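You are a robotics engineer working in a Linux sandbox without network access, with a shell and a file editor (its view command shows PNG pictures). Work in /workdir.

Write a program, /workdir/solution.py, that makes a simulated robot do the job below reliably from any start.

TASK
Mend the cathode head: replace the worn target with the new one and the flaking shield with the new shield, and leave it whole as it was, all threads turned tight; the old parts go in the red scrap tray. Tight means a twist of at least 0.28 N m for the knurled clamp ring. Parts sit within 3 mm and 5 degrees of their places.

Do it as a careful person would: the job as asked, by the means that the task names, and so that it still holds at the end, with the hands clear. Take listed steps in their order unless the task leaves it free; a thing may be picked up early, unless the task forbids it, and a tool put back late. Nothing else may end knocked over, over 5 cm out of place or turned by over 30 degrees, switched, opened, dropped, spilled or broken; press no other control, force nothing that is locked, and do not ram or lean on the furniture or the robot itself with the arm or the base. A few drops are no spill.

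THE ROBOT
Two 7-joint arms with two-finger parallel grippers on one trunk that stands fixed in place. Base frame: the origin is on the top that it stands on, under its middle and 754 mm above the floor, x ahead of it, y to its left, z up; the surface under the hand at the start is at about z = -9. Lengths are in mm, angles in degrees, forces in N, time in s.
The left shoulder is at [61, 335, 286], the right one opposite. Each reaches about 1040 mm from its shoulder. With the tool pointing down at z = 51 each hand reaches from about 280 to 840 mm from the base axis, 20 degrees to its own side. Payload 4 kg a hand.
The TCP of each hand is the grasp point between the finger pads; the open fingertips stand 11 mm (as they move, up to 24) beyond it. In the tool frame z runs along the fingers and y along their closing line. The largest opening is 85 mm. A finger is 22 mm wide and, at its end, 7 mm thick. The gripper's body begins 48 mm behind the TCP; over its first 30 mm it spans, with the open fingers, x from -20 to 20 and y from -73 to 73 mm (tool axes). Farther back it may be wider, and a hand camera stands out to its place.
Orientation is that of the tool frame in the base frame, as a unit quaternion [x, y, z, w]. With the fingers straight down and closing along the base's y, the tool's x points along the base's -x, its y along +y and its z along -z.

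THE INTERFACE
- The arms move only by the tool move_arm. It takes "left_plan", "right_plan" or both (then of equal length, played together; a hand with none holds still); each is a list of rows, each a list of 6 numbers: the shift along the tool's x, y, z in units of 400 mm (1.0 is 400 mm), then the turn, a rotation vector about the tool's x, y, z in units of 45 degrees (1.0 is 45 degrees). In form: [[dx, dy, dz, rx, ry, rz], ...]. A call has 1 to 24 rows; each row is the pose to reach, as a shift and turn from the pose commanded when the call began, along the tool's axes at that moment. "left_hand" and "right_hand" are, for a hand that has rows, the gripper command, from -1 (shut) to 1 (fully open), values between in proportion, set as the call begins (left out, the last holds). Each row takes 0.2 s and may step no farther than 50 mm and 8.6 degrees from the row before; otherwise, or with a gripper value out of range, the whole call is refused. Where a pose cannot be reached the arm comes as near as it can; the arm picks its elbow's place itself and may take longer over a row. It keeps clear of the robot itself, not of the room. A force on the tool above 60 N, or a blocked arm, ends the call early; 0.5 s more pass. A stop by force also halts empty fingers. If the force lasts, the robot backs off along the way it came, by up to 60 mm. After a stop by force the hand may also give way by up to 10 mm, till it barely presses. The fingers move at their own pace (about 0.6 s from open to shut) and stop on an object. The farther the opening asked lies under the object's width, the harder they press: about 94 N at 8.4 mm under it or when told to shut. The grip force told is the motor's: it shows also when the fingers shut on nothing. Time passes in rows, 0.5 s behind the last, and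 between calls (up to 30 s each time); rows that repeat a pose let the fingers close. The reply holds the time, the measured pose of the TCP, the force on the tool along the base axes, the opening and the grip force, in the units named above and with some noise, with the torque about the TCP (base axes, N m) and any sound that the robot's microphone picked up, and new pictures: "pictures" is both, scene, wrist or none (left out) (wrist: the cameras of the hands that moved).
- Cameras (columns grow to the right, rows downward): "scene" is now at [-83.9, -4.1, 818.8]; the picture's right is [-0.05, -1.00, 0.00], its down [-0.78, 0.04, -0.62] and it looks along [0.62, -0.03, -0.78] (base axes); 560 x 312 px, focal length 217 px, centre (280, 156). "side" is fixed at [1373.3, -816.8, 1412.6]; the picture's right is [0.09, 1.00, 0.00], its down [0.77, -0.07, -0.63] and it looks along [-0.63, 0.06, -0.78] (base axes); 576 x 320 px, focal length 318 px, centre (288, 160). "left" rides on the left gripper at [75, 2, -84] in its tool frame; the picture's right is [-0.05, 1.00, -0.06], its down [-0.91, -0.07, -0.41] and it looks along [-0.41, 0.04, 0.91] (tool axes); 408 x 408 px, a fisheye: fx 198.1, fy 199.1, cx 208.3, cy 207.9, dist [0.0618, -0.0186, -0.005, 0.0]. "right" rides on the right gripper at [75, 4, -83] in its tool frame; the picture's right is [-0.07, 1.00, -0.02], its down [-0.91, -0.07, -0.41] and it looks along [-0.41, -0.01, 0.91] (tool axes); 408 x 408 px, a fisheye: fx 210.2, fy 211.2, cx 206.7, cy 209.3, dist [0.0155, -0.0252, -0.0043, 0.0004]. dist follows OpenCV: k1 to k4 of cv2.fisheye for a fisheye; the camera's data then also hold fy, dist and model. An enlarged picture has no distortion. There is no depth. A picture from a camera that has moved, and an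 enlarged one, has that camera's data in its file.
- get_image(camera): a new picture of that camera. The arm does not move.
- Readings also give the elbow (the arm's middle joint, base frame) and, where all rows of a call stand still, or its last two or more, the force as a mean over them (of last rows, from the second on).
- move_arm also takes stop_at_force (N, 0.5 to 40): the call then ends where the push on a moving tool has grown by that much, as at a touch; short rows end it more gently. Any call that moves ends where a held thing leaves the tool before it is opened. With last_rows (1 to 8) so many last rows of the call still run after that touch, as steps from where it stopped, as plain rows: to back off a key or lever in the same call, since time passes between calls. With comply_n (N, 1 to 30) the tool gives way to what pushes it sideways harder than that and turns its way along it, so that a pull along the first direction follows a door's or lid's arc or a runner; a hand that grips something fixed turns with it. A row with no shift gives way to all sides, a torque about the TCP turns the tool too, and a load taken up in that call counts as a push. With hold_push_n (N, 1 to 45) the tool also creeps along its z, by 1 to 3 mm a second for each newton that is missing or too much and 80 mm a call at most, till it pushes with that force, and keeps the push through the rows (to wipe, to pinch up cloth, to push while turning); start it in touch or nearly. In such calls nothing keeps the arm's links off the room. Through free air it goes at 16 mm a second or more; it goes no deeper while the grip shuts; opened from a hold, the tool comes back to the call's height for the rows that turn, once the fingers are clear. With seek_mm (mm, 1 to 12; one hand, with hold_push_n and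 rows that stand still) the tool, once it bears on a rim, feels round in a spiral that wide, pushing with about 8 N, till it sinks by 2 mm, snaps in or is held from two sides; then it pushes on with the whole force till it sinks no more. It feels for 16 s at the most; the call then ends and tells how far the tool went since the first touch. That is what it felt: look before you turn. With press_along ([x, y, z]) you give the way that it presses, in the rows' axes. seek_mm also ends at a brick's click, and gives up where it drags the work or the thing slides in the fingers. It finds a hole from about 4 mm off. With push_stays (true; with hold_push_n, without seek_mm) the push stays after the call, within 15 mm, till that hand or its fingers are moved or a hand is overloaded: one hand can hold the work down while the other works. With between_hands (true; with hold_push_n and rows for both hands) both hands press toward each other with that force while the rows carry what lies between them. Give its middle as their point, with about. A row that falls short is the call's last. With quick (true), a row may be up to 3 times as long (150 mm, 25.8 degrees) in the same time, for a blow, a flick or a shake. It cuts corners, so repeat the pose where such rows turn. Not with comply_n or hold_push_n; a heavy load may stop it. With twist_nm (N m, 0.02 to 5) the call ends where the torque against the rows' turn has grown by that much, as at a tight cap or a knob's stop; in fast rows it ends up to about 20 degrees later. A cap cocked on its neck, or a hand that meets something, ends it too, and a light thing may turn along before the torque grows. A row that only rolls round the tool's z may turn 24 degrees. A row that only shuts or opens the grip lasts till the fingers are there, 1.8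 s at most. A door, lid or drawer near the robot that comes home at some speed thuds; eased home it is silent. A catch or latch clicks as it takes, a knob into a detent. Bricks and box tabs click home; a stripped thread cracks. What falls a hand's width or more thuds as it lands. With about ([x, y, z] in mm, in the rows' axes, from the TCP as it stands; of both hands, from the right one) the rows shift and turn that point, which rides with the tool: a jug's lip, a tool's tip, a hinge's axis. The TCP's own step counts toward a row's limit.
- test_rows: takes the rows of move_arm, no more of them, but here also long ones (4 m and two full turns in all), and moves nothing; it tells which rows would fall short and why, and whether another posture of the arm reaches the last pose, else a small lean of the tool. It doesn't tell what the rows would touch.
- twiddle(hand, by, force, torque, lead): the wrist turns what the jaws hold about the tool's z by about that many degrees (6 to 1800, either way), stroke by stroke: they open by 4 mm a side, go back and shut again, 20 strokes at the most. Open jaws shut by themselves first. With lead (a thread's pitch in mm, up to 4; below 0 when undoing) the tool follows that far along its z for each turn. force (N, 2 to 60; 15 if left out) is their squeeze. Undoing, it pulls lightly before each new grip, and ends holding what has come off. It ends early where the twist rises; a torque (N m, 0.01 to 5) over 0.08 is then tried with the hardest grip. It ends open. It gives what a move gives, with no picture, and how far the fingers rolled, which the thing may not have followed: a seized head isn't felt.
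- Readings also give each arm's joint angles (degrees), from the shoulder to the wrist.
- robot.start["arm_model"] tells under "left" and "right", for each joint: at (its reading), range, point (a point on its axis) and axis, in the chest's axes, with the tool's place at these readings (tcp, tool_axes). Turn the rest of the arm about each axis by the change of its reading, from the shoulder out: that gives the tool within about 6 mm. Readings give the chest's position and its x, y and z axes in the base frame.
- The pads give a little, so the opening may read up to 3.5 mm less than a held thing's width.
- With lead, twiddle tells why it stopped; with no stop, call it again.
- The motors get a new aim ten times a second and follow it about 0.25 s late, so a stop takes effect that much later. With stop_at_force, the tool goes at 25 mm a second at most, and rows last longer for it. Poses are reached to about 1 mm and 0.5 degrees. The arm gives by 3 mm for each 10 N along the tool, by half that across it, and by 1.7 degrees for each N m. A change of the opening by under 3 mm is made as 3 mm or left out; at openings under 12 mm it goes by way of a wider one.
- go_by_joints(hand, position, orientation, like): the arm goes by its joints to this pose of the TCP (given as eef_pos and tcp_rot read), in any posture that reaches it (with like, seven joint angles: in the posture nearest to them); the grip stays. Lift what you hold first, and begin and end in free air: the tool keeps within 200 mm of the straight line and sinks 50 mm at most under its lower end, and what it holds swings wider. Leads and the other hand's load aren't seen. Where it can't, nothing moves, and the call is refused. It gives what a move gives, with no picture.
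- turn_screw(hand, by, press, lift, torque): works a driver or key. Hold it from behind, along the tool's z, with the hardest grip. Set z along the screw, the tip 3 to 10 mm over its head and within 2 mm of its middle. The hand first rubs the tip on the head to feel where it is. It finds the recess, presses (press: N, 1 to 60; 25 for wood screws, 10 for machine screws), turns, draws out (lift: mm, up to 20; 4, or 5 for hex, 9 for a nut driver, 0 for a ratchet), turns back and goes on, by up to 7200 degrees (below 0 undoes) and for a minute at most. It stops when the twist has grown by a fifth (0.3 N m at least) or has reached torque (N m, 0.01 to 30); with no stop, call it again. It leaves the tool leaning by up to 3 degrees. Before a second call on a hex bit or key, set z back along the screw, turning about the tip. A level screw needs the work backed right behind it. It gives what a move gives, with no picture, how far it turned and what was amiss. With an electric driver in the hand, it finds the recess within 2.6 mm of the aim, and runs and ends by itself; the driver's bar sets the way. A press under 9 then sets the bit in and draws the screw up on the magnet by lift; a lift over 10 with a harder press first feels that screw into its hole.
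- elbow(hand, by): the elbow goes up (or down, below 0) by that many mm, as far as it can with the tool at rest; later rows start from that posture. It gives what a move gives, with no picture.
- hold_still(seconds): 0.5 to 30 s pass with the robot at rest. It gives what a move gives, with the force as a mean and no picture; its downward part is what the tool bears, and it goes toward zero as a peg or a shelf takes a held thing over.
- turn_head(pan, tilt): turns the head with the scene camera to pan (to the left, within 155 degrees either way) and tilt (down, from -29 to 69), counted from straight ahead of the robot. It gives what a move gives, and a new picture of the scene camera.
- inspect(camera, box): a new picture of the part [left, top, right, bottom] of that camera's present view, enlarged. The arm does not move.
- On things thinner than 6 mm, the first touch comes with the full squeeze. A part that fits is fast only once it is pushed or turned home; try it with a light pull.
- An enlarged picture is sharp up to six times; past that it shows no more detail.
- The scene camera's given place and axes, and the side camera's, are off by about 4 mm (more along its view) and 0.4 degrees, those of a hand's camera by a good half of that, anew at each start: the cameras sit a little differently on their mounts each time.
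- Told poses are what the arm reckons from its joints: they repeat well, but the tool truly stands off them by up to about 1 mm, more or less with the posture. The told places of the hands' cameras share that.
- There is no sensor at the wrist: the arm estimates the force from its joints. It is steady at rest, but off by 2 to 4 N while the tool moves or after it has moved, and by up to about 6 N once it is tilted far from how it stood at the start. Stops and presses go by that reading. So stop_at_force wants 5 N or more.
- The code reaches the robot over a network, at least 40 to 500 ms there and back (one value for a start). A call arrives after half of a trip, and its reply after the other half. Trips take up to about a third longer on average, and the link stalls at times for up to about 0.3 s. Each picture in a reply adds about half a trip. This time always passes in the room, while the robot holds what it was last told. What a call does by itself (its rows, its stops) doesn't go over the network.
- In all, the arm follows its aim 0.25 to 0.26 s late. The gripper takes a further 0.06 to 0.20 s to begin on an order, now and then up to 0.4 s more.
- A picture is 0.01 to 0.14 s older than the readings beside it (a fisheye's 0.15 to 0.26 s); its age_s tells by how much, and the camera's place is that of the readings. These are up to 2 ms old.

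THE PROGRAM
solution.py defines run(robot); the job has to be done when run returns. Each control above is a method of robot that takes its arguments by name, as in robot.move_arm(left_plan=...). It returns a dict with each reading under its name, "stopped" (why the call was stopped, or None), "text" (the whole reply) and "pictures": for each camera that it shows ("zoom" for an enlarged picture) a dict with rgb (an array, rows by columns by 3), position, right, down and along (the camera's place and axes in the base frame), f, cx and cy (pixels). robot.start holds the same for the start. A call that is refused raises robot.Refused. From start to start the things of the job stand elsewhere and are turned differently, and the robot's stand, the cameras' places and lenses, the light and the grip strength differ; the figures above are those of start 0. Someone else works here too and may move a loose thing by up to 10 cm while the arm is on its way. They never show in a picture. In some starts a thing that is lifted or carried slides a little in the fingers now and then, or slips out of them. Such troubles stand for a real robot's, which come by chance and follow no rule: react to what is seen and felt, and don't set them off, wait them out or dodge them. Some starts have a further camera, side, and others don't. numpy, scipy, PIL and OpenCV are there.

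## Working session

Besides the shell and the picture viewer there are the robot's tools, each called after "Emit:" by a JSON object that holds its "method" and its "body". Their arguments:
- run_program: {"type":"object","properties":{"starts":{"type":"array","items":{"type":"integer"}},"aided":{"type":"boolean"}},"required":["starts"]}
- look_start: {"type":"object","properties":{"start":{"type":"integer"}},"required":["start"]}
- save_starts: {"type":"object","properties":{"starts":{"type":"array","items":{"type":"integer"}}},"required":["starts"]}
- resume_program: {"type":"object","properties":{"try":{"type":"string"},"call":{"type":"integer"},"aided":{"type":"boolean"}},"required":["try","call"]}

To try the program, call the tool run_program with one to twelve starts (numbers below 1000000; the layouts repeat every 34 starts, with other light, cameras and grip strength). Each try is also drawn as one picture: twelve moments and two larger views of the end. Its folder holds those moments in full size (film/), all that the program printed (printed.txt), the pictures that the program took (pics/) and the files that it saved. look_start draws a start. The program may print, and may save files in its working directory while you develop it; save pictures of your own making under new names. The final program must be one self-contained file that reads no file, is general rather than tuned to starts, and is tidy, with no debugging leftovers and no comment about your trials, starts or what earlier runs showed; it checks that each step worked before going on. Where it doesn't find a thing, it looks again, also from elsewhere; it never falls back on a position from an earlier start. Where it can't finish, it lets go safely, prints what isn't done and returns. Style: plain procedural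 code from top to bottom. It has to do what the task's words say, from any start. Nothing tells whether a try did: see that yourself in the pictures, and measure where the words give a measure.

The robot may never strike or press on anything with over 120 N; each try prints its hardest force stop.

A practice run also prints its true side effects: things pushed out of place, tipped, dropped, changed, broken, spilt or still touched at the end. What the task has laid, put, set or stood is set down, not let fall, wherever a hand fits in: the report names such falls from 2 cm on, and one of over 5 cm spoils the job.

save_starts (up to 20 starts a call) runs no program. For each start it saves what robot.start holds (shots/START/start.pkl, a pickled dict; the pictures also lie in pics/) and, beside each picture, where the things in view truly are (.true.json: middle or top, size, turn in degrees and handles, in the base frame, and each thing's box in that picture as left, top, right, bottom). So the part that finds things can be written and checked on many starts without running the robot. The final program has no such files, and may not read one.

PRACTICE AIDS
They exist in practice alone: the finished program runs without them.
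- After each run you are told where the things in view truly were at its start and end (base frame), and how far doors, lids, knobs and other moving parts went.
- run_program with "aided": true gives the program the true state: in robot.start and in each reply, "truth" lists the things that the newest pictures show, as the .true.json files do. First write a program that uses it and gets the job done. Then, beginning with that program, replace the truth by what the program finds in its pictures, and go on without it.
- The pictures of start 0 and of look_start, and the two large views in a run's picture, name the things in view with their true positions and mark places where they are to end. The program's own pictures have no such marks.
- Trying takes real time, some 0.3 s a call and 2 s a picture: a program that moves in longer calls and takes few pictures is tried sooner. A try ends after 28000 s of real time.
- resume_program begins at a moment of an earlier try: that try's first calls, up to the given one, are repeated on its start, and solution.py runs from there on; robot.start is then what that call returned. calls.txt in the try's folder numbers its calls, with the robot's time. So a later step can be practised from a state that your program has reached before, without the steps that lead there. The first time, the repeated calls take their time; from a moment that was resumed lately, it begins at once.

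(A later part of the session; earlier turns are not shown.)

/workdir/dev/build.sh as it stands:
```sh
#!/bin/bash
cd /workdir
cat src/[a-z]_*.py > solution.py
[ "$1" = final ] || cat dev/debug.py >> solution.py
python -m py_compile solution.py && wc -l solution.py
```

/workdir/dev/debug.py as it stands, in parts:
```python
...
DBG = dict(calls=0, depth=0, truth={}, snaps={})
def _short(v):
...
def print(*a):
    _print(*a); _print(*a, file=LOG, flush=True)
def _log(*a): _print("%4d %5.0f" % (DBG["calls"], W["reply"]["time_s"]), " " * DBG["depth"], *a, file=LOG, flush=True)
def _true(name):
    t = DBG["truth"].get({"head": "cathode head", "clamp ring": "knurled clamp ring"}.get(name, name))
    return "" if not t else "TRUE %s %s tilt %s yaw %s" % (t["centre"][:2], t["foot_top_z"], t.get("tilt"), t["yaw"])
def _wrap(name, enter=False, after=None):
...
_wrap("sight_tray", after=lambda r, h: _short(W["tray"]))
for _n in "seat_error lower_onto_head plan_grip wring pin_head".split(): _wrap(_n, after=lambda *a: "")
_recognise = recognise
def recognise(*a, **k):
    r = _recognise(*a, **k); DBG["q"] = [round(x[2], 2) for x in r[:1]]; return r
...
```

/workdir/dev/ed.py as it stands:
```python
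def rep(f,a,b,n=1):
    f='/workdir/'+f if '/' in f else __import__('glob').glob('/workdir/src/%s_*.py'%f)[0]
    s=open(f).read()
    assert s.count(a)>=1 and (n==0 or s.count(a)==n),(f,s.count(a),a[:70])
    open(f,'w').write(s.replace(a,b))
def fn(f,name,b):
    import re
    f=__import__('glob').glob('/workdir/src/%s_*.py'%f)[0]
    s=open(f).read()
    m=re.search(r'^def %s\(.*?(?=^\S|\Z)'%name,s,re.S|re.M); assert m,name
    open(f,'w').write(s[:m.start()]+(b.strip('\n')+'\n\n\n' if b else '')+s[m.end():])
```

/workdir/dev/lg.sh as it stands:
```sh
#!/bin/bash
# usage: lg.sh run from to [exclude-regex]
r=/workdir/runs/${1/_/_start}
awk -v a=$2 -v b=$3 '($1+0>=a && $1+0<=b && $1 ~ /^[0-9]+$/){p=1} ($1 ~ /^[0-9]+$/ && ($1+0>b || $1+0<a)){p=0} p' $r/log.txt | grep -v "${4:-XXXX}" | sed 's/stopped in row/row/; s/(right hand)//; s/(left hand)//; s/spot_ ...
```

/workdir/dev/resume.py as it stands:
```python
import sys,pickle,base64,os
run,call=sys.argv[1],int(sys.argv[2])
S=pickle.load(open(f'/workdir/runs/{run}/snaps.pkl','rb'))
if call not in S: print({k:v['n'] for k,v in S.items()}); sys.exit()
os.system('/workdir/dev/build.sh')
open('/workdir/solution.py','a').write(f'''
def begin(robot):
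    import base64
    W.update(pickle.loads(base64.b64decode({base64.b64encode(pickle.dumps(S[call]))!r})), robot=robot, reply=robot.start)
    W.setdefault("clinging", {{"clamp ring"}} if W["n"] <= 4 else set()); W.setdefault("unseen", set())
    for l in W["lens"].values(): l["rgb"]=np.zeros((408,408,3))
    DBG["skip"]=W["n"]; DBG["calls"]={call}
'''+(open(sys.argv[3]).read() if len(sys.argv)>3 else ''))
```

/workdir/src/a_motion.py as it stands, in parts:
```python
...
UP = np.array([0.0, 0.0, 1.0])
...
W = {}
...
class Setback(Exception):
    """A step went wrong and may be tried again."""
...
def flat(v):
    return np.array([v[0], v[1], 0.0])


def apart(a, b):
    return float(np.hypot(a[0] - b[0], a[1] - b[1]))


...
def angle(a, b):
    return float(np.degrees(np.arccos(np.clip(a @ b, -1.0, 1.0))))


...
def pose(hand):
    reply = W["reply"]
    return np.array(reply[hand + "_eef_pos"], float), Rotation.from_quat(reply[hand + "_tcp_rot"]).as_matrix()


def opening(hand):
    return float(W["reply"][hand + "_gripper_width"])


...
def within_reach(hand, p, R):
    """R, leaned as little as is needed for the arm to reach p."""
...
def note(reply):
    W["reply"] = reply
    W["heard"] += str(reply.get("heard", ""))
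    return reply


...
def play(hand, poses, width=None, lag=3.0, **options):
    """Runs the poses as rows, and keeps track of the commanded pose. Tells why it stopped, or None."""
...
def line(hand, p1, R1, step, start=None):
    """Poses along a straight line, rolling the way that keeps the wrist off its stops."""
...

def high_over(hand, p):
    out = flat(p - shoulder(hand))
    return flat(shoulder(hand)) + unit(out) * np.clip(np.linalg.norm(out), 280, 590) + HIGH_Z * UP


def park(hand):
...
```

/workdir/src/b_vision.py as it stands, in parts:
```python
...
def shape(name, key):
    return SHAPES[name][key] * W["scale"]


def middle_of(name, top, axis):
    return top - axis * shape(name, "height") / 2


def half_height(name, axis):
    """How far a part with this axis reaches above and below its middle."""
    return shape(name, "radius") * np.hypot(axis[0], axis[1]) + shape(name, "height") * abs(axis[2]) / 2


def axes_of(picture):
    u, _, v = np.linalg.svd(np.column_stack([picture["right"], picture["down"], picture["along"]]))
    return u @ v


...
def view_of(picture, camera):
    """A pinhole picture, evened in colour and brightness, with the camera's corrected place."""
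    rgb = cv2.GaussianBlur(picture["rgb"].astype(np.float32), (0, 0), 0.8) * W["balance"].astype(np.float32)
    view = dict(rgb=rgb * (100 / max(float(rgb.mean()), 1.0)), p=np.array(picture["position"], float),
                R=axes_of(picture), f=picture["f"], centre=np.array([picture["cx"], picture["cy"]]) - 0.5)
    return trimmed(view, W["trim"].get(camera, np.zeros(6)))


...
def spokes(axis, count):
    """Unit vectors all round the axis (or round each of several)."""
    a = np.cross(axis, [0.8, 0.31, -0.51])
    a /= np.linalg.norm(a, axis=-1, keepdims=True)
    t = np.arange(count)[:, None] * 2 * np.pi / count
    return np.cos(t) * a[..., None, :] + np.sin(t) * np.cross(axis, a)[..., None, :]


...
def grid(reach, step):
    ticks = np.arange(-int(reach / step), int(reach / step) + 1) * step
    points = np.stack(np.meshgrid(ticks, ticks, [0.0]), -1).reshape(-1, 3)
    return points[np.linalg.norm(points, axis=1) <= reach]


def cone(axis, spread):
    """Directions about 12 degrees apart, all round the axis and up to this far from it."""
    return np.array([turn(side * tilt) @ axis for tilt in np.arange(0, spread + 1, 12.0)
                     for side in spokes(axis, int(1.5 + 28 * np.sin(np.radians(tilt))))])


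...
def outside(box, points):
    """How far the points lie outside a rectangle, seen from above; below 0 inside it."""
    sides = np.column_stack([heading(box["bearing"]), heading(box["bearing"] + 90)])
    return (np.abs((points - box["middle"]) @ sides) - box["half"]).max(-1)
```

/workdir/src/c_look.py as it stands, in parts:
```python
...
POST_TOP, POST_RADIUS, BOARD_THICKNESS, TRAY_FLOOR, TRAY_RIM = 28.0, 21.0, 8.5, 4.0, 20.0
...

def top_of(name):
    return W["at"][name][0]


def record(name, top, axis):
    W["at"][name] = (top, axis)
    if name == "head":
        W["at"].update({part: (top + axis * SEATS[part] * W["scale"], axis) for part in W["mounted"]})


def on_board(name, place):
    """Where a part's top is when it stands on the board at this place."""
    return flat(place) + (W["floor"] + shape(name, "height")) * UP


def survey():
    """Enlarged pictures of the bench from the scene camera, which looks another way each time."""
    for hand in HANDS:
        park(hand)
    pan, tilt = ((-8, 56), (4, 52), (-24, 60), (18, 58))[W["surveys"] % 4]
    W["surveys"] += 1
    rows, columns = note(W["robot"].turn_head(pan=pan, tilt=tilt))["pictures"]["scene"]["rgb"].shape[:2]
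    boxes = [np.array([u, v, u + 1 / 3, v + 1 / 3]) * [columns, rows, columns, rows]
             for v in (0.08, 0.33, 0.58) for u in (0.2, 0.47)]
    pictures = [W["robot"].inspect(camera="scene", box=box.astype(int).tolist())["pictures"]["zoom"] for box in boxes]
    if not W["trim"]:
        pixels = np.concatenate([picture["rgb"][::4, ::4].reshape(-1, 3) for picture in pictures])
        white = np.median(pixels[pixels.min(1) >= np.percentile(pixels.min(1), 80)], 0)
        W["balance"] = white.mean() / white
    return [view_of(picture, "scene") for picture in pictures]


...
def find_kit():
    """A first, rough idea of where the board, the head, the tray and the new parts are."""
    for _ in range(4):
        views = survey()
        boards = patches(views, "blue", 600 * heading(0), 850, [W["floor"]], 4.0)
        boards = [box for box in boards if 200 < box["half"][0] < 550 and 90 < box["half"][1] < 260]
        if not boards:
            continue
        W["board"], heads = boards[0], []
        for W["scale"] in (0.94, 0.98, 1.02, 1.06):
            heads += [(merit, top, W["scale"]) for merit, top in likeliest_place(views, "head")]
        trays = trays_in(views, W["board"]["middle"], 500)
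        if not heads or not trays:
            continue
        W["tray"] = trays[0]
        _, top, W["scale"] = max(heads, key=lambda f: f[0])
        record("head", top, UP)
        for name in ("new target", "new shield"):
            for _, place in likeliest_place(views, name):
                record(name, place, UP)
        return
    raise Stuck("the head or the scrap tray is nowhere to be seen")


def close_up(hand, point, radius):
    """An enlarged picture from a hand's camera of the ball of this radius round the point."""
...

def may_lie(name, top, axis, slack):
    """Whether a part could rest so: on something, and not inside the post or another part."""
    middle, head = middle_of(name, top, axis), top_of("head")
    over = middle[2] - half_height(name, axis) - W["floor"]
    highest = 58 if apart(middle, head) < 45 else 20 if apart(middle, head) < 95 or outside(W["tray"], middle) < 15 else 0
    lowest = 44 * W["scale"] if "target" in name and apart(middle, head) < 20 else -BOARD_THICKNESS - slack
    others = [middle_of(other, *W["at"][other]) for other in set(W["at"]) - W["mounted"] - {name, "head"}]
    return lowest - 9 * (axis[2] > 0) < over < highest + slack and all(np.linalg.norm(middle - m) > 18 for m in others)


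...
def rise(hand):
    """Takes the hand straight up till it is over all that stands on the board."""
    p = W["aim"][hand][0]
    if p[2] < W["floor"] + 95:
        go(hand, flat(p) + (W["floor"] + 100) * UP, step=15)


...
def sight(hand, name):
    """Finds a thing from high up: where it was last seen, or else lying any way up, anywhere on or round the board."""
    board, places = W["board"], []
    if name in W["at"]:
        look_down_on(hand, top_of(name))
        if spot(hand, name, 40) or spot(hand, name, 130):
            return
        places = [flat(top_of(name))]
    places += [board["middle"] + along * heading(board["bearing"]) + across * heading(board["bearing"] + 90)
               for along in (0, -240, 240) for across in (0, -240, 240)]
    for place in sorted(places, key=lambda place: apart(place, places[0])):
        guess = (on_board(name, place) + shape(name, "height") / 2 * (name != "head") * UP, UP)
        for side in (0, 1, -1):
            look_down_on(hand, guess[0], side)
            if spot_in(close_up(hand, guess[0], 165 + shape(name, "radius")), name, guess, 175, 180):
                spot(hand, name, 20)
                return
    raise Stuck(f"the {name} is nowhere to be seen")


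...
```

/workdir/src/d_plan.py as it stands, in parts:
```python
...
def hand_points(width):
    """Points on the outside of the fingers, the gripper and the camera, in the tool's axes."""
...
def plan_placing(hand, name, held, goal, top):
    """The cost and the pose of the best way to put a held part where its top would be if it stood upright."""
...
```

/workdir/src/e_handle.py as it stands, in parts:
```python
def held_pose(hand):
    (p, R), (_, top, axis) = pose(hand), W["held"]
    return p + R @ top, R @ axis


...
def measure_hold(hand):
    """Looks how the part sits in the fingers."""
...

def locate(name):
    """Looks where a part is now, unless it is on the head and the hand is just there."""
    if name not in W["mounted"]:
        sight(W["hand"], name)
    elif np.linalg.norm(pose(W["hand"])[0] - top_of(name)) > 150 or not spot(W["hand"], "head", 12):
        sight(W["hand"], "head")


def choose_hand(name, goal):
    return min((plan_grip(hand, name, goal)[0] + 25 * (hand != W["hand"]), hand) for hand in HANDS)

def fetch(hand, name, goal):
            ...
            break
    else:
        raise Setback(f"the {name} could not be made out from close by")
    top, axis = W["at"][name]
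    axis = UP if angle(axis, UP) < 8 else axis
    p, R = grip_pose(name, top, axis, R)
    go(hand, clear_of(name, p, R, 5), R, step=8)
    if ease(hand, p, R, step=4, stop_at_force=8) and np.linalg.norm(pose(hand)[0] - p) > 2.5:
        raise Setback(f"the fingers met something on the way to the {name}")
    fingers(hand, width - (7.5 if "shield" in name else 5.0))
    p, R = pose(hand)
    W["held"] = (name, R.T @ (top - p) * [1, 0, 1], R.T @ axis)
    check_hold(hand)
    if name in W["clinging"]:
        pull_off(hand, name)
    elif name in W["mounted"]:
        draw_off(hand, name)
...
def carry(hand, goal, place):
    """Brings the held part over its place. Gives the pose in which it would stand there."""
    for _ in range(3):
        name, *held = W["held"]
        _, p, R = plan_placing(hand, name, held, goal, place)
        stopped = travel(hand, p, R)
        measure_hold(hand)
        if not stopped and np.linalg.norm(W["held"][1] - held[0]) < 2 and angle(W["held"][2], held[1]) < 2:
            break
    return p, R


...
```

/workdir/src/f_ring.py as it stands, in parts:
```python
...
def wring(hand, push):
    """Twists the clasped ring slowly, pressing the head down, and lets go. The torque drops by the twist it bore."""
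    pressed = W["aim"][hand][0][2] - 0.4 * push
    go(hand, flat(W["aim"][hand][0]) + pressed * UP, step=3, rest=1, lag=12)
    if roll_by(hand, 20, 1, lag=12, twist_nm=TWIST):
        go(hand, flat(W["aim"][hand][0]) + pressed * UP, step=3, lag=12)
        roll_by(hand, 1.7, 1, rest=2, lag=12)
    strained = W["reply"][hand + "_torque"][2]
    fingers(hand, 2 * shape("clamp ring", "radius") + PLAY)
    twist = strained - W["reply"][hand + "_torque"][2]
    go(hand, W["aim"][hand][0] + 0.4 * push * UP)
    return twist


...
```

```bash
cd /workdir && cat > dev/jt.py <<'E'
import sys,re,glob,numpy as np
from PIL import Image,ImageDraw
runs=sorted(glob.glob('/workdir/runs/%s_start*'%sys.argv[1]))
im=Image.new('RGB',(1500,200*((len(runs)+1)//2)),'white'); d=ImageDraw.Draw(im)
for i,r in enumerate(runs):
    L=[l for l in open(r+'/joints.txt')]
    x0,y0=750*(i%2),200*(i//2)
    d.text((x0+5,y0),r[-12:],fill='black'); d.line([x0,y0+100,x0+740,y0+100],fill='grey'); d.line([x0,y0,x0+740,y0],fill='black')
    for h in ('left','right'):
        A=np.array([[float(x) for x in re.findall(r'-?[\d.]+',l)] for l in L if h in l])
        if len(A)<6: continue
        B=A[2:]
        print(r[-12:],h,len(A),'min',B[:,1:8].min(0).round(),'max',B[:,1:8].max(0).round(),'short',[l.split()[0] for l in L if h in l and 'SHORT' in l][:12])
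        for j,c in ((1,'red'),(2,'green'),(3,'blue'),(5,'orange')):
            d.line([(x0+a[0]*2.3,y0+100-a[j]*100/180) for a in A],fill=c)
im.save('/workdir/dev/m.png')
E
python dev/jt.py 027; grep -h "wring" runs/027_start*/log.txt | sed 's/  */ /g' | tr '\n' ';'; grep -B7 "wring" runs/027_start27/log.txt | sed 's/  */ /g' | cut -c1-170 | tail -18
```

```text
/027_start27 left 189 min [ -31.    4.  -62.   16.  -63.    3. -108.] max [ 54.  77.  69. 108.  58. 117. 135.] short []
/027_start40 left 205 min [ -32.    4.  -58.   17.  -55.  -15. -113.] max [ 55.  77.  60. 125.  56. 118. 134.] short []
/027_start40 right 17 min [ -31.    2.  -10.   71.   -1.   -5. -102.] max [ 36.  54.   6. 104.  12. 105.   1.] short []
/027_start41 right 176 min [ -95.  -13.  -99.   71.  -26.   15. -176.] max [ 34.  73.  31. 144.  75. 113.  59.] short []
/027_start47 right 198 min [ -88.   -8.  -98.   71.  -29.   16. -165.] max [ 31.  73.  33. 144.  76. 117.  67.] short []
/027_start49 right 168 min [ -65.  -12.  -91.   71.  -27.   18. -166.] max [ 44.  64.  30. 144.  74. 106.  62.] short []
/027_start67 right 187 min [ -57.    3.  -88.   71.  -54.   14. -133.] max [ 72.  70.  65. 140.  74. 109. 110.] short []
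 201 384 wring left 10.26 -> 0.23 ; 210 398 wring left 10.20 -> 0.37 ; 219 413 wring left 10.20 -> 0.35 ; 228 426 wring left 10.11 -> 0.47 ; 256 495 wring left 20.00 -> 0.70 ; 211 402 wring right 14.10 -> 0.77 ; 221 414 wring right 20.00 -> -0.02 ; 238 437 wring right 20.00 -> 0.80 ; 202 372 wring right 13.41 -> 0.67 ; 221 417 wring right 13.14 -> 0.76 ; 206 387 move {'left_hand': '-0.19'} [685.4, 233.5, 58.8] R(az123,lean0.3) F [0.8, -1.2, 1.1] T -0.13 w 46.5 g 34.0 
 208 389 move {'twist_nm': '0.65'} [685.5, 233.3, 56.3] R(az104,lean0.3) F [-1.3, -1.4, 4.2] T 0.17 w 46.5 g 33.4 
 209 396 move {'left_hand': '0.40'} [685.2, 233.6, 54.1] R(az103,lean0.2) F [0.4, -1.1, 0.0] T -0.2 w 59.5 g 0.0 
 210 398 wring left 10.20 -> 0.37 
 211 398 move {'left_hand': '0.40'} [684.8, 233.5, 58.0] R(az103,lean0.3) F [0.4, -1.0, -0.2] T -0.16 w 59.5 g 0.1 
 213 401 spot_in view head [685.29 232.87 13.65] 14 -> True [685.4 232.82 13.55] tilt 0.1 q [0.69] TRUE [686.0, 233.0] [1.0, 40.0] tilt 0 yaw 5.0
 213 401 seat_error left clamp ring -> (0.21,0.16,0.24) 
 215 402 move {'left_hand': '-0.19'} [685.6, 233.1, 58.2] R(az123,lean0.1) F [0.2, -1.4, 1.8] T -0.05 w 46.5 g 34.0 
 217 404 move {'twist_nm': '0.65'} [686.4, 233.9, 56.1] R(az104,lean0.2) F [2.4, -0.3, 4.1] T 0.3 w 46.0 g 33.2 
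 218 411 move {'left_hand': '0.40'} [686.3, 232.6, 53.8] R(az103,lean0.1) F [0.6, -0.9, 1.7] T -0.05 w 59.5 g 0.1 
 219 413 wring left 10.20 -> 0.35 
 220 413 move {'left_hand': '0.40'} [686.0, 232.7, 58.3] R(az103,lean0.2) F [-0.3, -1.1, 0.2] T -0.19 w 59.5 g 0.1 
 222 415 spot_in view head [685.4 232.82 13.55] 14 -> True [685.82 233.85 13.73] tilt 0.2 q [0.68] TRUE [686.0, 234.0] [1.0, 40.0] tilt 0 yaw 0.0
 222 415 seat_error left clamp ring -> (0.31,0.24,0.33) 
 224 416 move {'left_hand': '-0.19'} [685.9, 234.2, 58.2] R(az123,lean0.3) F [1.2, -1.1, -0.1] T 0.01 w 46.0 g 33.7 
 226 419 move {'twist_nm': '0.65'} [686.3, 233.7, 56.2] R(az104,lean0.3) F [1.1, -1.1, 3.8] T 0.25 w 46.0 g 33.4 
 227 424 move {'left_hand': '0.40'} [686.2, 233.8, 54.1] R(az103,lean0.2) F [1.1, -1.3, 0.1] T -0.22 w 59.2 g 0.1 
 228 426 wring left 10.11 -> 0.47 
```

View /workdir/dev/m.png

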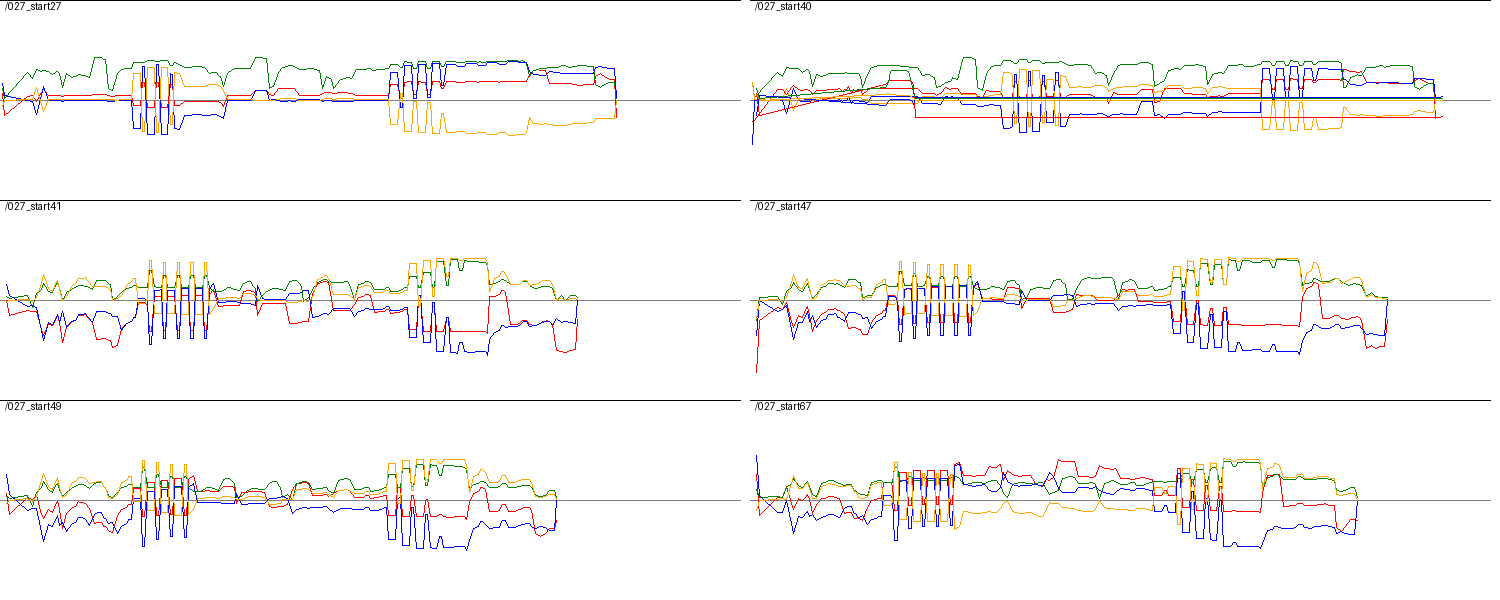

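```bash
cd /workdir && cat > /tmp/e4.py <<'E'
import sys; sys.path.insert(0,'/workdir/dev')
from ed import *
rep('f','0.4 * push','0.5 * push',2)
rep('a','''def high_over(hand''','''def wound_up(hand):
    """Whether the arm has drifted into a posture from which a joint may soon come to its end."""
    joints = np.array(W["reply"][hand + "_joint angles"], float)
    return joints[1] < -25 or np.abs(joints[[0, 2, 4]]).max() > 135


def high_over(hand''')
fn('d','gaps','''
def gaps(points, without, doubt=0.0):
    """How far each point lies beside, and how far above, each known thing; the last two are the board and the bench.
    A part that is no longer seen in its place may be as far off as doubt."""
    floor = W["floor"]
    posts = [(top_of("head") + POST_TOP * W["scale"] * UP, POST_RADIUS * W["scale"])]
    for name, (top, axis) in W["at"].items():
        if name != without:
            radius = np.hypot(shape(name, "radius"), shape(name, "height") * np.hypot(axis[0], axis[1]) / 2)
            posts.append((middle_of(name, top, axis) + half_height(name, axis) * UP, radius + doubt * (name in W["unseen"])))
    beside = [np.hypot(points[:, 0] - top[0], points[:, 1] - top[1]) - radius for top, radius in posts]
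    beside += [np.abs(outside(W["tray"], points) + 2) - 3, outside(W["board"], points) - 4, np.full(len(points), -99.0)]
    tops = [top[2] for top, _ in posts] + [floor + TRAY_RIM, floor, floor - BOARD_THICKNESS]
    return np.array(beside), points[:, 2] - np.array(tops)[:, None]
''')
fn('d','travel','''
def route(hand, p, R, width):
    """Poses that lead to this one, or to just above it, over what stands in the way; a load is carried low."""
    start, points, name = W["aim"][hand], hand_points(opening(hand)), None
    poses = [start] + line(hand, p, R, 14.0 if W["held"] else 28.0)
    if width is not None:
        points = np.vstack([points, hand_points(width)])
    if W["held"]:
        name, top, axis = W["held"]
        rim = top + np.vstack([spokes(axis, 12), np.zeros(3)]) * shape(name, "radius")
        points = np.vstack([points, rim, rim - axis * shape(name, "height")])
    heights = []
    for k, (q, Q) in enumerate(poses):
        beside, above = gaps(q + points @ Q.T, name, 100 * bool(W["held"]))
        lift = max(9 - above[beside < 14].min(), 16 - above[-2].min())
        heights.append(q[2] + (lift if W["held"] and 0 < k < len(poses) - 1 else max(lift, 0)))
    count = np.arange(len(poses))
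    heights = (np.array(heights) - (14 if W["held"] else 30) * np.abs(count[:, None] - count)).max(1)
    poses = [(flat(q) + z * UP, within_reach(hand, flat(q) + z * UP, Q)) for (q, Q), z in zip(poses, heights)]
    return line(hand, *poses[0], 12.0) + poses[1:] + poses[-1:] * 4


def travel(hand, p, R, width=None):
    stopped = play(hand, route(hand, p, R, width), width)
    if not stopped and wound_up(hand):
        rise(hand)
        park(hand)
        stopped = play(hand, route(hand, p, R, width), width)
    return stopped
''')
rep('c','''    rows, columns = note(W["robot"].turn_head(pan=pan, tilt=tilt))["pictures"]["scene"]["rgb"].shape[:2]
''','''    W["lens"]["scene"] = note(W["robot"].turn_head(pan=pan, tilt=tilt))["pictures"]["scene"]
    rows, columns = W["lens"]["scene"]["rgb"].shape[:2]
''')
rep('c','''def may_lie(''','''def from_afar(point, radius):
    """An enlarged picture from the scene camera of the ball of this radius round the point."""
    lens = W["lens"]["scene"]
    q = (point - lens["position"]) @ axes_of(lens)
    half = max(lens["f"] * radius / q[2], 26)
    middle = q[:2] / q[2] * lens["f"] + [lens["cx"], lens["cy"]]
    u, v = np.clip(middle, half, np.array(lens["rgb"].shape[1::-1]) - half)
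    reply = W["robot"].inspect(camera="scene", box=[int(u - half), int(v - half), int(u + half), int(v + half)])
    return view_of(reply["pictures"]["zoom"], "scene")


def still_there(hand, name):
    """Whether the scene camera, or else the hand's, shows a part where it was last seen."""
    top, axis = W["at"][name]
    for look in (lambda: from_afar(top, 70), lambda: close_up(hand, top, 55)):
        if any(apart(f[0], top) < 16 for f in recognise(look(), name, (top, axis), grid(15, 3.0), axis[None], 3.0, 0.4)):
            return True
    return False


def may_lie(''')
fn('e','carry','''
def mind_the_way(hand, place):
    """Looks whether the taller loose parts near the way to the place still stand where they did."""
    way = np.linspace(held_pose(hand)[0], place, 12)
    W["unseen"] = {name for name in sorted(set(W["at"]) - W["mounted"] - {"head", W["held"][0]})
                   if shape(name, "height") > 14 and min(apart(point, top_of(name)) for point in way) < 165
                   and not still_there(hand, name)}


def carry(hand, goal, place):
    """Brings the held part over its place. Gives the pose in which it would stand there."""
    if apart(held_pose(hand)[0], place) > 15:
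        mind_the_way(hand, place)
    for _ in range(3):
        name, *held = W["held"]
        _, p, R = plan_placing(hand, name, held, goal, place)
        stopped, W["unseen"] = travel(hand, p, R), set()
        measure_hold(hand)
        if not stopped and np.linalg.norm(W["held"][1] - held[0]) < 2 and angle(W["held"][2], held[1]) < 2:
            break
    return p, R
''')
rep('dev/debug.py','plan_grip wring pin_head".split()','plan_grip wring".split()')
rep('dev/debug.py','_recognise = recognise','''_wrap("still_there", after=lambda r, h, n: "q %s %s " % (DBG.get("q"), _short(top_of(n))) + _true(n))
_recognise = recognise''')
rep('dev/resume.py','''l["rgb"]=np.zeros((408,408,3))''','''l["rgb"]=np.zeros((408,408,3) if "dist" in l else (312,560,3))
    if "scene" not in W["lens"]: W["lens"]["scene"]=robot.r.get_image(camera="scene")["pictures"]["scene"]''')
E
python /tmp/e4.py && dev/build.sh
```

```text
1405 solution.py
```

Emit:
{"method": "run_program", "body": {"starts": [29,42,43,44,45,46], "aided": true}}

```text
start 29: the program ran to its end; ended at 549 s after 271 calls; force stops 0; side effects: none; picture: runs/028_start29/film.png
truly, at the start (base frame, mm): cathode head middle [726.0, -120.0, 23.0], turned -6.0 degrees; new target middle [471.0, -220.0, 6.0], turned -28.0 degrees; knurled clamp ring middle [726.0, -120.0, 46.0], turned -6.0 degrees; new shield middle [493.0, -137.0, 24.0], turned 40.0 degrees; worn target middle [726.0, -120.0, 49.0], turned -6.0 degrees; flaking shield middle [726.0, -120.0, 40.0], turned -6.0 degrees; scrap tray top [889.0, -234.0, 4.0], turned 54.0 degrees; sputter leaflet middle [779.0, 115.0, 130.0], turned -15.0 degrees; sputter head kit board middle [696.0, -142.0, -4.0], turned -14.0 degrees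; blue lab t-shirt middle [190.0, -76.0, 36.0], its own corners (two of the hem, then the upper outer ends) [[283.0, -90.0, -4.0], [176.0, -92.0, -6.0], [299.0, 30.0, 4.0], [243.0, -150.0, -7.0]], the middle of its top edge [91.0, -18.0, -3.0], 12% lying open
truly, at the end (base frame, mm): cathode head middle [727.0, -120.0, 23.0], turned -6.0 degrees; new target middle [727.0, -120.0, 49.0], turned -38.0 degrees; knurled clamp ring middle [727.0, -120.0, 46.0], turned 151.0 degrees; new shield middle [727.0, -120.0, 40.0], turned 25.0 degrees; worn target middle [848.0, -257.0, 10.0], turned -18.0 degrees; flaking shield middle [915.0, -217.0, 29.0], turned -17.0 degrees; scrap tray top [889.0, -235.0, 4.0], turned 55.0 degrees
The new parts are on and the old ones in the tray. The clamp ring bore 0.50 N m.

start 42: the program ran to its end; ended at 501 s after 267 calls; force stops 0; side effects: none; picture: runs/028_start42/film.png
truly, at the start (base frame, mm): cathode head middle [712.0, 74.0, 22.0], turned -8.0 degrees; new target middle [662.0, -48.0, 6.0], turned -128.0 degrees; knurled clamp ring middle [712.0, 74.0, 46.0], turned -8.0 degrees; new shield middle [482.0, -78.0, 24.0], turned 153.0 degrees; worn target middle [712.0, 74.0, 48.0], turned -8.0 degrees; flaking shield middle [712.0, 74.0, 39.0], turned -8.0 degrees; scrap tray top [899.0, -11.0, 4.0], turned -180.0 degrees; blue lab t-shirt middle [184.0, -39.0, 35.0], its own corners (two of the hem, then the upper outer ends) [[278.0, -29.0, -5.0], [174.0, -58.0, -7.0], [263.0, 91.0, 3.0], [254.0, -97.0, -7.0]], the middle of its top edge [73.0, -8.0, -4.0], 12% lying open; sputter leaflet middle [710.0, 300.0, 126.0], turned 0.0 degrees
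truly, at the end (base frame, mm): cathode head middle [712.0, 74.0, 22.0], turned -8.0 degrees; new target middle [712.0, 74.0, 48.0], turned -117.0 degrees; knurled clamp ring middle [712.0, 74.0, 46.0], turned -148.0 degrees; new shield middle [712.0, 74.0, 39.0], turned 175.0 degrees; worn target middle [851.0, 4.0, 10.0], turned -24.0 degrees; flaking shield middle [936.0, -23.0, 28.0], turned -10.0 degrees; scrap tray top [899.0, -11.0, 4.0], turned -180.0 degrees
The new parts are on and the old ones in the tray. The clamp ring bore 0.87 N m.

start 43: the program ran to its end; ended at 542 s after 285 calls; force stops 0; side effects: none; picture: runs/028_start43/film.png
truly, at the start (base frame, mm): cathode head middle [669.0, 70.0, 27.0], turned -2.0 degrees; new target middle [541.0, 17.0, 12.0], turned 177.0 degrees; new shield middle [500.0, -26.0, 28.0], turned 26.0 degrees; worn target middle [669.0, 70.0, 50.0], turned -2.0 degrees; flaking shield middle [669.0, 70.0, 41.0], turned -2.0 degrees; scrap tray top [908.0, 51.0, 11.0], turned -171.0 degrees; sputter leaflet middle [704.0, 359.0, 135.0], turned 7.0 degrees; blue lab t-shirt middle [188.0, -22.0, 42.0], its own corners (two of the hem, then the upper outer ends) [[280.0, -3.0, 2.0], [180.0, -42.0, 0.0], [253.0, 115.0, 11.0], [263.0, -73.0, 0.0]], the middle of its top edge [74.0, -3.0, 4.0], 12% lying open; sputter head kit board middle [685.0, 93.0, 3.0], turned 7.0 degrees
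truly, at the end (base frame, mm): cathode head middle [670.0, 69.0, 27.0], turned -2.0 degrees; new target middle [670.0, 69.0, 50.0], turned -84.0 degrees; knurled clamp ring middle [670.0, 69.0, 48.0], turned 161.0 degrees; new shield middle [670.0, 69.0, 41.0], turned 42.0 degrees; worn target middle [860.0, 66.0, 16.0], turned -9.0 degrees; flaking shield middle [949.0, 57.0, 32.0], turned 4.0 degrees; scrap tray top [909.0, 51.0, 11.0], turned -171.0 degrees
Trying again: the clamp ring is not in the fingers
The new parts are on and the old ones in the tray. The clamp ring bore 0.53 N m.

start 44: the program ran to its end; ended at 477 s after 267 calls; force stops 0; side effects: none; picture: runs/028_start44/film.png
truly, at the start (base frame, mm): cathode head middle [735.0, 141.0, 20.0], turned 16.0 degrees; new target middle [530.0, -33.0, 5.0], turned -80.0 degrees; knurled clamp ring middle [735.0, 141.0, 41.0], turned 16.0 degrees; new shield middle [550.0, 62.0, 21.0], turned 151.0 degrees; worn target middle [735.0, 141.0, 44.0], turned 16.0 degrees; flaking shield middle [735.0, 141.0, 35.0], turned 16.0 degrees; scrap tray top [901.0, 180.0, 4.0], turned -154.0 degrees; blue lab t-shirt middle [223.0, -6.0, 36.0], its own corners (two of the hem, then the upper outer ends) [[312.0, 25.0, -4.0], [217.0, -26.0, -6.0], [270.0, 139.0, 4.0], [304.0, -47.0, -7.0]], the middle of its top edge [107.0, 0.0, -3.0], 12% lying open; sputter leaflet middle [628.0, 430.0, 128.0], turned 13.0 degrees; sputter head kit board middle [700.0, 164.0, -4.0], turned 15.0 degrees
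truly, at the end (base frame, mm): cathode head middle [737.0, 141.0, 20.0], turned 15.0 degrees; new target middle [737.0, 141.0, 44.0], turned -59.0 degrees; knurled clamp ring middle [737.0, 141.0, 41.0], turned -62.0 degrees; new shield middle [737.0, 141.0, 35.0], turned 137.0 degrees; worn target middle [853.0, 181.0, 9.0], turned 4.0 degrees; flaking shield middle [937.0, 182.0, 25.0], turned 19.0 degrees; scrap tray top [902.0, 180.0, 4.0], turned -154.0 degrees
The new parts are on and the old ones in the tray. The clamp ring bore 0.54 N m.

start 45: the program ran to its end; ended at 512 s after 276 calls; force stops 0; side effects: none; picture: runs/028_start45/film.png
truly, at the start (base frame, mm): cathode head middle [669.0, 110.0, 24.0], turned 28.0 degrees; new target middle [702.0, -64.0, 9.0], turned -60.0 degrees; knurled clamp ring middle [669.0, 110.0, 46.0], turned 28.0 degrees; new shield middle [540.0, -53.0, 26.0], turned 118.0 degrees; worn target middle [669.0, 110.0, 48.0], turned 28.0 degrees; flaking shield middle [669.0, 110.0, 40.0], turned 28.0 degrees; scrap tray top [933.0, 50.0, 8.0], turned 26.0 degrees; sputter leaflet middle [665.0, 340.0, 120.0], turned 5.0 degrees; blue lab t-shirt middle [187.0, -23.0, 40.0], its own corners (two of the hem, then the upper outer ends) [[280.0, -7.0, 0.0], [178.0, -43.0, -2.0], [257.0, 112.0, 8.0], [261.0, -77.0, -3.0]], the middle of its top edge [74.0, 0.0, 1.0], 12% lying open; sputter head kit board middle [694.0, 74.0, 0.0], turned 8.0 degrees
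truly, at the end (base frame, mm): cathode head middle [672.0, 109.0, 24.0], turned 26.0 degrees; new target middle [672.0, 109.0, 48.0], turned -49.0 degrees; knurled clamp ring middle [672.0, 109.0, 46.0], turned -40.0 degrees; new shield middle [672.0, 109.0, 40.0], turned 137.0 degrees; worn target middle [884.0, 51.0, 13.0], turned 27.0 degrees; flaking shield middle [966.0, 60.0, 30.0], turned 33.0 degrees; scrap tray top [934.0, 50.0, 8.0], turned 25.0 degrees
The new parts are on and the old ones in the tray. The clamp ring bore 0.76 N m.

start 46: the program ran to its end; ended at 476 s after 257 calls; force stops 0; side effects: none; picture: runs/028_start46/film.png
truly, at the start (base frame, mm): cathode head middle [706.0, -94.0, 24.0], turned -33.0 degrees; new target middle [458.0, -232.0, 3.0], turned -176.0 degrees; knurled clamp ring middle [706.0, -94.0, 47.0], turned -33.0 degrees; new shield middle [660.0, -273.0, 23.0], turned -75.0 degrees; worn target middle [706.0, -94.0, 50.0], turned -33.0 degrees; flaking shield middle [706.0, -94.0, 40.0], turned -33.0 degrees; scrap tray top [882.0, -218.0, 5.0], turned 169.0 degrees; sputter leaflet middle [668.0, 155.0, 129.0], turned -14.0 degrees; sputter head kit board middle [711.0, -129.0, -3.0], turned -13.0 degrees; blue lab t-shirt middle [204.0, -75.0, 37.0], its own corners (two of the hem, then the upper outer ends) [[297.0, -87.0, -3.0], [189.0, -91.0, -5.0], [310.0, 34.0, 5.0], [258.0, -148.0, -6.0]], the middle of its top edge [103.0, -19.0, -2.0], 12% lying open
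truly, at the end (base frame, mm): cathode head middle [707.0, -94.0, 24.0], turned -33.0 degrees; new target middle [707.0, -94.0, 50.0], turned -154.0 degrees; knurled clamp ring middle [707.0, -94.0, 47.0], turned -91.0 degrees; new shield middle [707.0, -94.0, 40.0], turned -61.0 degrees; worn target middle [833.0, -227.0, 11.0], turned -90.0 degrees; flaking shield middle [918.0, -220.0, 29.0], turned -45.0 degrees; scrap tray top [882.0, -218.0, 5.0], turned 169.0 degrees
The new parts are on and the old ones in the tray. The clamp ring bore 0.78 N m.
```

```bash
cd /workdir; for s in 29 42 43 44 45 46; do echo == $s; grep -h "still_there" runs/028_start$s/log.txt | sed 's/  */ /g; s/tilt.*//' ; done; grep -h "wring" runs/028_start*/log.txt | sed 's/  */ /g' | tr '\n' ';'
```

```text
== 29
 100 225 still_there right new shield -> True q [0.98] [ 498.61 -143.69 47.9 ] TRUE [493.0, -137.0] [0.0, 48.0] 
 121 263 still_there right clamp ring -> True q [1.0] [574.2 -56.11 23.71] TRUE [575.0, -56.0] [0.0, 24.0] 
 123 263 still_there right flaking shield -> True q [0.86] [ 915.6 -217.65 50.06] TRUE [915.0, -217.0] [4.0, 53.0] 
 143 299 still_there right clamp ring -> True q [1.0] [574.2 -56.11 23.71] TRUE [575.0, -56.0] [0.0, 24.0] 
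 145 299 still_there right new shield -> False q [] [ 498.61 -143.69 47.9 ] TRUE [483.0, -65.0] [0.0, 48.0] 
 166 334 still_there right new shield -> False q [] [ 498.61 -143.69 47.9 ] TRUE [483.0, -65.0] [0.0, 48.0] 
== 42
 104 215 still_there left new shield -> True q [0.85] [488.66 -76.13 44.27] TRUE [482.0, -78.0] [0.0, 48.0] 
 125 247 still_there left clamp ring -> True q [1.0] [560.07 25.51 22.47] TRUE [561.0, 25.0] [0.0, 23.0] 
 126 247 still_there left flaking shield -> True q [0.81] [936.01 -23.27 50.09] TRUE [936.0, -22.0] [4.0, 52.0] 
 146 277 still_there left clamp ring -> True q [1.0] [560.07 25.51 22.47] TRUE [561.0, 25.0] [0.0, 23.0] 
== 43
 98 206 still_there left new shield -> True q [0.9] [517.75 -18.6 25.81] TRUE [500.0, -26.0] [7.0, 49.0] 
 119 242 still_there left clamp ring -> True q [0.99] [532.42 127.62 27.36] TRUE [533.0, 127.0] [7.0, 28.0] 
 121 242 still_there left flaking shield -> False q [] [952.03 57.72 51.7 ] TRUE [948.0, 57.0] [11.0, 54.0] 
 141 277 still_there left clamp ring -> True q [0.98] [532.42 127.62 27.36] TRUE [533.0, 127.0] [7.0, 28.0] 
 142 277 still_there left new shield -> True q [0.92] [517.75 -18.6 25.81] TRUE [500.0, -26.0] [7.0, 49.0] 
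 162 307 still_there left new shield -> True q [0.86] [517.75 -18.6 25.81] TRUE [500.0, -26.0] [7.0, 49.0] 
 175 327 still_there left new shield -> True q [0.89] [517.75 -18.6 25.81] TRUE [500.0, -26.0] [7.0, 49.0] 
== 44
 105 210 still_there left new shield -> True q [0.97] [568.02 60.36 31.46] TRUE [550.0, 62.0] [0.0, 43.0] 
 127 242 still_there left clamp ring -> True q [1.0] [592.29 181. 20.55] TRUE [592.0, 181.0] [0.0, 21.0] 
 129 242 still_there left flaking shield -> False q [] [937.1 181.98 45.66] TRUE [936.0, 182.0] [4.0, 47.0] 
 150 274 still_there left clamp ring -> False q [] [592.29 181. 20.55] TRUE [592.0, 181.0] [0.0, 21.0] 
 152 274 still_there left new shield -> False q [] [568.02 60.36 31.46] TRUE [622.0, 57.0] [0.0, 43.0] 
 173 304 still_there left new shield -> False q [] [568.02 60.36 31.46] TRUE [654.0, 89.0] [0.0, 43.0] 
== 45
 115 230 still_there left new shield -> True q [0.84] [544.21 -52.76 47.16] TRUE [540.0, -53.0] [4.0, 48.0] 
 136 265 still_there left clamp ring -> True q [1.0] [526.4 69.81 24.38] TRUE [527.0, 70.0] [4.0, 25.0] 
 137 265 still_there left flaking shield -> True q [0.84] [964.28 60.34 52.19] TRUE [965.0, 60.0] [8.0, 52.0] 
 157 296 still_there left clamp ring -> True q [1.0] [526.4 69.81 24.38] TRUE [527.0, 70.0] [4.0, 25.0] 
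 158 296 still_there left new shield -> True q [0.86] [544.21 -52.76 47.16] TRUE [540.0, -53.0] [4.0, 48.0] 
 177 322 still_there left new shield -> True q [0.78] [544.21 -52.76 47.16] TRUE [540.0, -53.0] [4.0, 48.0] 
== 46
 125 242 still_there right clamp ring -> True q [1.0] [546.43 -94.36 26.23] TRUE [547.0, -95.0] [1.0, 25.0] 
 127 242 still_there right flaking shield -> False q [] [ 916.96 -219.98 52.79] TRUE [918.0, -220.0] [5.0, 54.0] 
 128 242 still_there right new shield -> True q [0.78] [ 652.11 -276.42 41.91] TRUE [660.0, -274.0] [-9.0, 55.0] 
 149 276 still_there right clamp ring -> True q [1.0] [546.43 -94.36 26.23] TRUE [547.0, -95.0] [1.0, 25.0] 
 150 276 still_there right new shield -> True q [0.42] [ 652.11 -276.42 41.91] TRUE [660.0, -274.0] [-9.0, 55.0] 
 213 446 wring right 17.13 -> 0.02 ; 230 473 wring right 17.04 -> 0.50 ; 225 433 wring left 11.37 -> 0.87 ; 234 457 wring left 11.22 -> 0.36 ; 245 474 wring left 11.49 -> 0.53 ; 226 416 wring left 14.34 -> 0.54 ; 234 447 wring left 20.00 -> 0.76 ; 218 415 wring right 18.72 -> 0.78 ;
```

```bash
cd /workdir && cat > /tmp/e5.py <<'E'
import sys; sys.path.insert(0,'/workdir/dev')
from ed import *
rep('c','''    W["at"][name] = (top, axis)
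''','''    W["at"][name] = (top, axis)
    W["unseen"].discard(name)
''')
rep('c','''                record(name, place, UP)
        return
''','''                record(name, place, UP)
            W["unseen"].add(name)
        return
''')
rep('c','''def top_of(name):''','''def loose_parts(but):
    return sorted(set(W["at"]) - W["mounted"] - {"head", but})


def top_of(name):''')
rep('c','''for other in set(W["at"]) - W["mounted"] - {name, "head"}]''','''for other in loose_parts(name)]''')
rep('e','''        stopped, W["unseen"] = travel(hand, p, R), set()''','''        stopped = travel(hand, p, R)''')
fn('e','mind_the_way','''
def mind_the_way(hand, place):
    """Looks whether the taller loose parts near the way to the place still stand where they did."""
    way = np.linspace(held_pose(hand)[0], place, 12)
    for name in loose_parts(W["held"][0]):
        if shape(name, "height") > 14 and min(apart(p, top_of(name)) for p in way) < 165 and not still_there(hand, name):
            W["unseen"].add(name)
''')
fn('e','locate','''
def locate(name):
    """Looks where a part is now, and first for the others that may have been moved."""
    for other in sorted(W["unseen"] - {name}):
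        sight(W["hand"], other)
    if name not in W["mounted"]:
        sight(W["hand"], name)
    elif np.linalg.norm(pose(W["hand"])[0] - top_of(name)) > 150 or not spot(W["hand"], "head", 12):
        sight(W["hand"], "head")
''')
rep('e','''        raise Setback(f"the fingers met something on the way to the {name}")''','''        W["unseen"].update(loose_parts(name))
        raise Setback(f"the fingers met something on the way to the {name}")''')
fn('c','spot_in','''
def sightings(view, name, guess, reach, spread, least):
    """The poses that the picture shows, the best first: within reach of the guess, tilted from it by spread at most."""
    slack = 6 + 0.03 * np.linalg.norm(guess[0] - view["p"]) + 22 * (W["hand"] not in W["trim"] or spread > 90)
    if name == "head":
        return [f[:2] for f in recognise(view, name, guess, grid(reach, 3.0), UP[None], 3.0, 0.3)
                if -slack < f[0][2] - on_board(name, f[0])[2] < slack + 12]
    step = 2.5 if reach < 60 else 3.0
    return [f[:2] for f in recognise(view, name, guess, grid(reach, step), cone(guess[1], spread), step, least)
            if may_lie(name, f[0], f[1], slack)]


def spot_in(view, name, guess, reach):
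    """Records the part's pose if the picture shows it near the guess."""
    found = sightings(view, name, guess, reach, 24, 0.55 if reach < 60 else 0.62)
    if found:
        record(name, *found[0])
    return bool(found)
''')
fn('c','spot','''
def spot(hand, name, reach, guess=None):
    guess = guess or W["at"][name]
    view = close_up(hand, middle_of(name, *guess), reach + shape(name, "radius") + shape(name, "height") / 3)
    return spot_in(view, name, guess, reach)
''')
rep('c','''            if spot_in(close_up(hand, guess[0], 165 + shape(name, "radius")), name, guess, 175, 180):
                spot(hand, name, 20)
                return
''','''            hints = sightings(close_up(hand, guess[0], 165 + shape(name, "radius")), name, guess, 175, 180, 0.38)
            if any(spot(hand, name, 20, hint) for hint in hints[:3]):
                return
''')
rep('dev/debug.py','_recognise = recognise','''_sightings = sightings
def sightings(v, n, g, reach, spread, least):
    r = _sightings(v, n, g, reach, spread, least)
    if spread > 90: _log("hints", [(middle_of(n, *f).round().tolist(), f[1].round(2).tolist()) for f in r[:3]], DBG.get("q"), _true(n))
    return r
_recognise = recognise''')
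E
python /tmp/e5.py && python dev/resume.py 021_start29 279
```

```text
1424 solution.py
```

Emit:
{"method": "resume_program", "body": {"try": "021_start29", "call": 279, "aided": true}}

```text
start 29: the program ran to its end; ended at 957 s after 97 calls; force stops 0; side effects: none; picture: runs/029_start29/film.png
truly, at the start (base frame, mm): cathode head middle [726.0, -120.0, 23.0], turned -6.0 degrees; new target middle [471.0, -220.0, 6.0], turned -28.0 degrees; knurled clamp ring middle [726.0, -120.0, 46.0], turned -6.0 degrees; new shield middle [493.0, -137.0, 24.0], turned 40.0 degrees; worn target middle [726.0, -120.0, 49.0], turned -6.0 degrees; flaking shield middle [726.0, -120.0, 40.0], turned -6.0 degrees; scrap tray top [889.0, -234.0, 4.0], turned 54.0 degrees; sputter leaflet middle [779.0, 115.0, 130.0], turned -15.0 degrees; sputter head kit board middle [696.0, -142.0, -4.0], turned -14.0 degrees; blue lab t-shirt middle [190.0, -76.0, 36.0], its own corners (two of the hem, then the upper outer ends) [[283.0, -90.0, -4.0], [176.0, -92.0, -6.0], [299.0, 30.0, 4.0], [243.0, -150.0, -7.0]], the middle of its top edge [91.0, -18.0, -3.0], 12% lying open
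truly, at the end (base frame, mm): cathode head middle [727.0, -120.0, 23.0], turned -6.0 degrees; new target middle [728.0, -120.0, 49.0], turned -45.0 degrees; knurled clamp ring middle [727.0, -120.0, 46.0], turned 150.0 degrees; new shield middle [559.0, -194.0, 32.0], turned 123.0 degrees; worn target middle [845.0, -256.0, 10.0], turned -18.0 degrees; flaking shield middle [916.0, -218.0, 29.0], turned -16.0 degrees; scrap tray top [889.0, -235.0, 4.0], turned 55.0 degrees
Stopped because the new shield is nowhere to be seen. Not done: putting the new shield on; pressing the new shield home; a last look at the flaking shield; a last look at the worn target
```

```bash
cd /workdir && W=230 dev/lg.sh 029_29 279 306 | sed 's/TRUE.*//' | head -24; grep -c hints runs/029_start29/log.txt; grep inspect runs/029_start29/calls.txt | tail -70 | head -14 | tr '\n' ' '
```

```text
 279 562 > mount new shield 4.00
 279 562 > sight right new shield
 281 567 new shield [498.69 -143.7 47.77] 40 -> False 
 282 567 new shield [498.69 -143.7 47.77] 130 -> False 
 284 570 hints [] [] 
 286 578 hints [([472.0, -281.0, 59.0], [-0.25, -0.69, 0.68])] [0.39] 
 287 578 new shield [466.46 -297.89 75.56] 20 -> False 
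 289 589 hints [([525.0, -206.0, 16.0], [-0.58, 0.11, -0.8])] [0.46] 
 290 589 new shield [511.34 -203.48 -3.49] 20 -> True [513.04 -200.43 -8.58] tilt 144.3 q [0.56] 
 290 589 plan_grip left new shield head -> (300.02,[531.31 -204.32 24.85],R(az173,lean24.1)) 
 290 589 plan_grip right new shield head -> (304.07,[530.64 -203.59 24. ],R(az167,lean27.0)) 
 290 589 > move_part new shield board
 290 589 plan_grip left new shield board -> (74.40,[531.55 -204.35 24.95],R(az-7,lean21.1)) 
 290 589 plan_grip right new shield board -> (67.67,[531.4 -203.74 24.85],R(az-13,lean24.0)) 
 290 589 > fetch right new shield board
 290 589 plan_grip right new shield board -> (67.67,[531.4 -203.74 24.85],R(az-13,lean24.0)) 
 296 623 move {'right_han': '0.80'} [531.8, -201.9, 92.8] R(az-13,lean24.3) F [-0.9, 0.9, -1.0] T 0.21 w 76.2 g 0.1 
 297 624 new shield [513.04 -200.43 -8.58] 16 -> False 
 297 624 > sight right new shield
 300 629 new shield [513.04 -200.43 -8.58] 40 -> False 
 301 629 new shield [513.04 -200.43 -8.58] 130 -> False 
 303 632 hints [] [] 
 305 640 hints [([498.0, -334.0, 2.0], [0.25, 0.7, -0.67])] [0.41] 
 306 640 new shield [503.59 -316.99 -14.35] 20 -> False 
33
204 397.4 s inspect 206 400.1 s inspect 207 400.6 s inspect 213 409.1 s inspect 215 413.0 s inspect 217 418.7 s inspect 222 425.5 s inspect 224 430.2 s inspect 225 430.9 s inspect 231 441.8 s inspect 232 442.3 s inspect 234 444.7 s inspect 239 453.4 s inspect 245 473.4 s inspect 
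```

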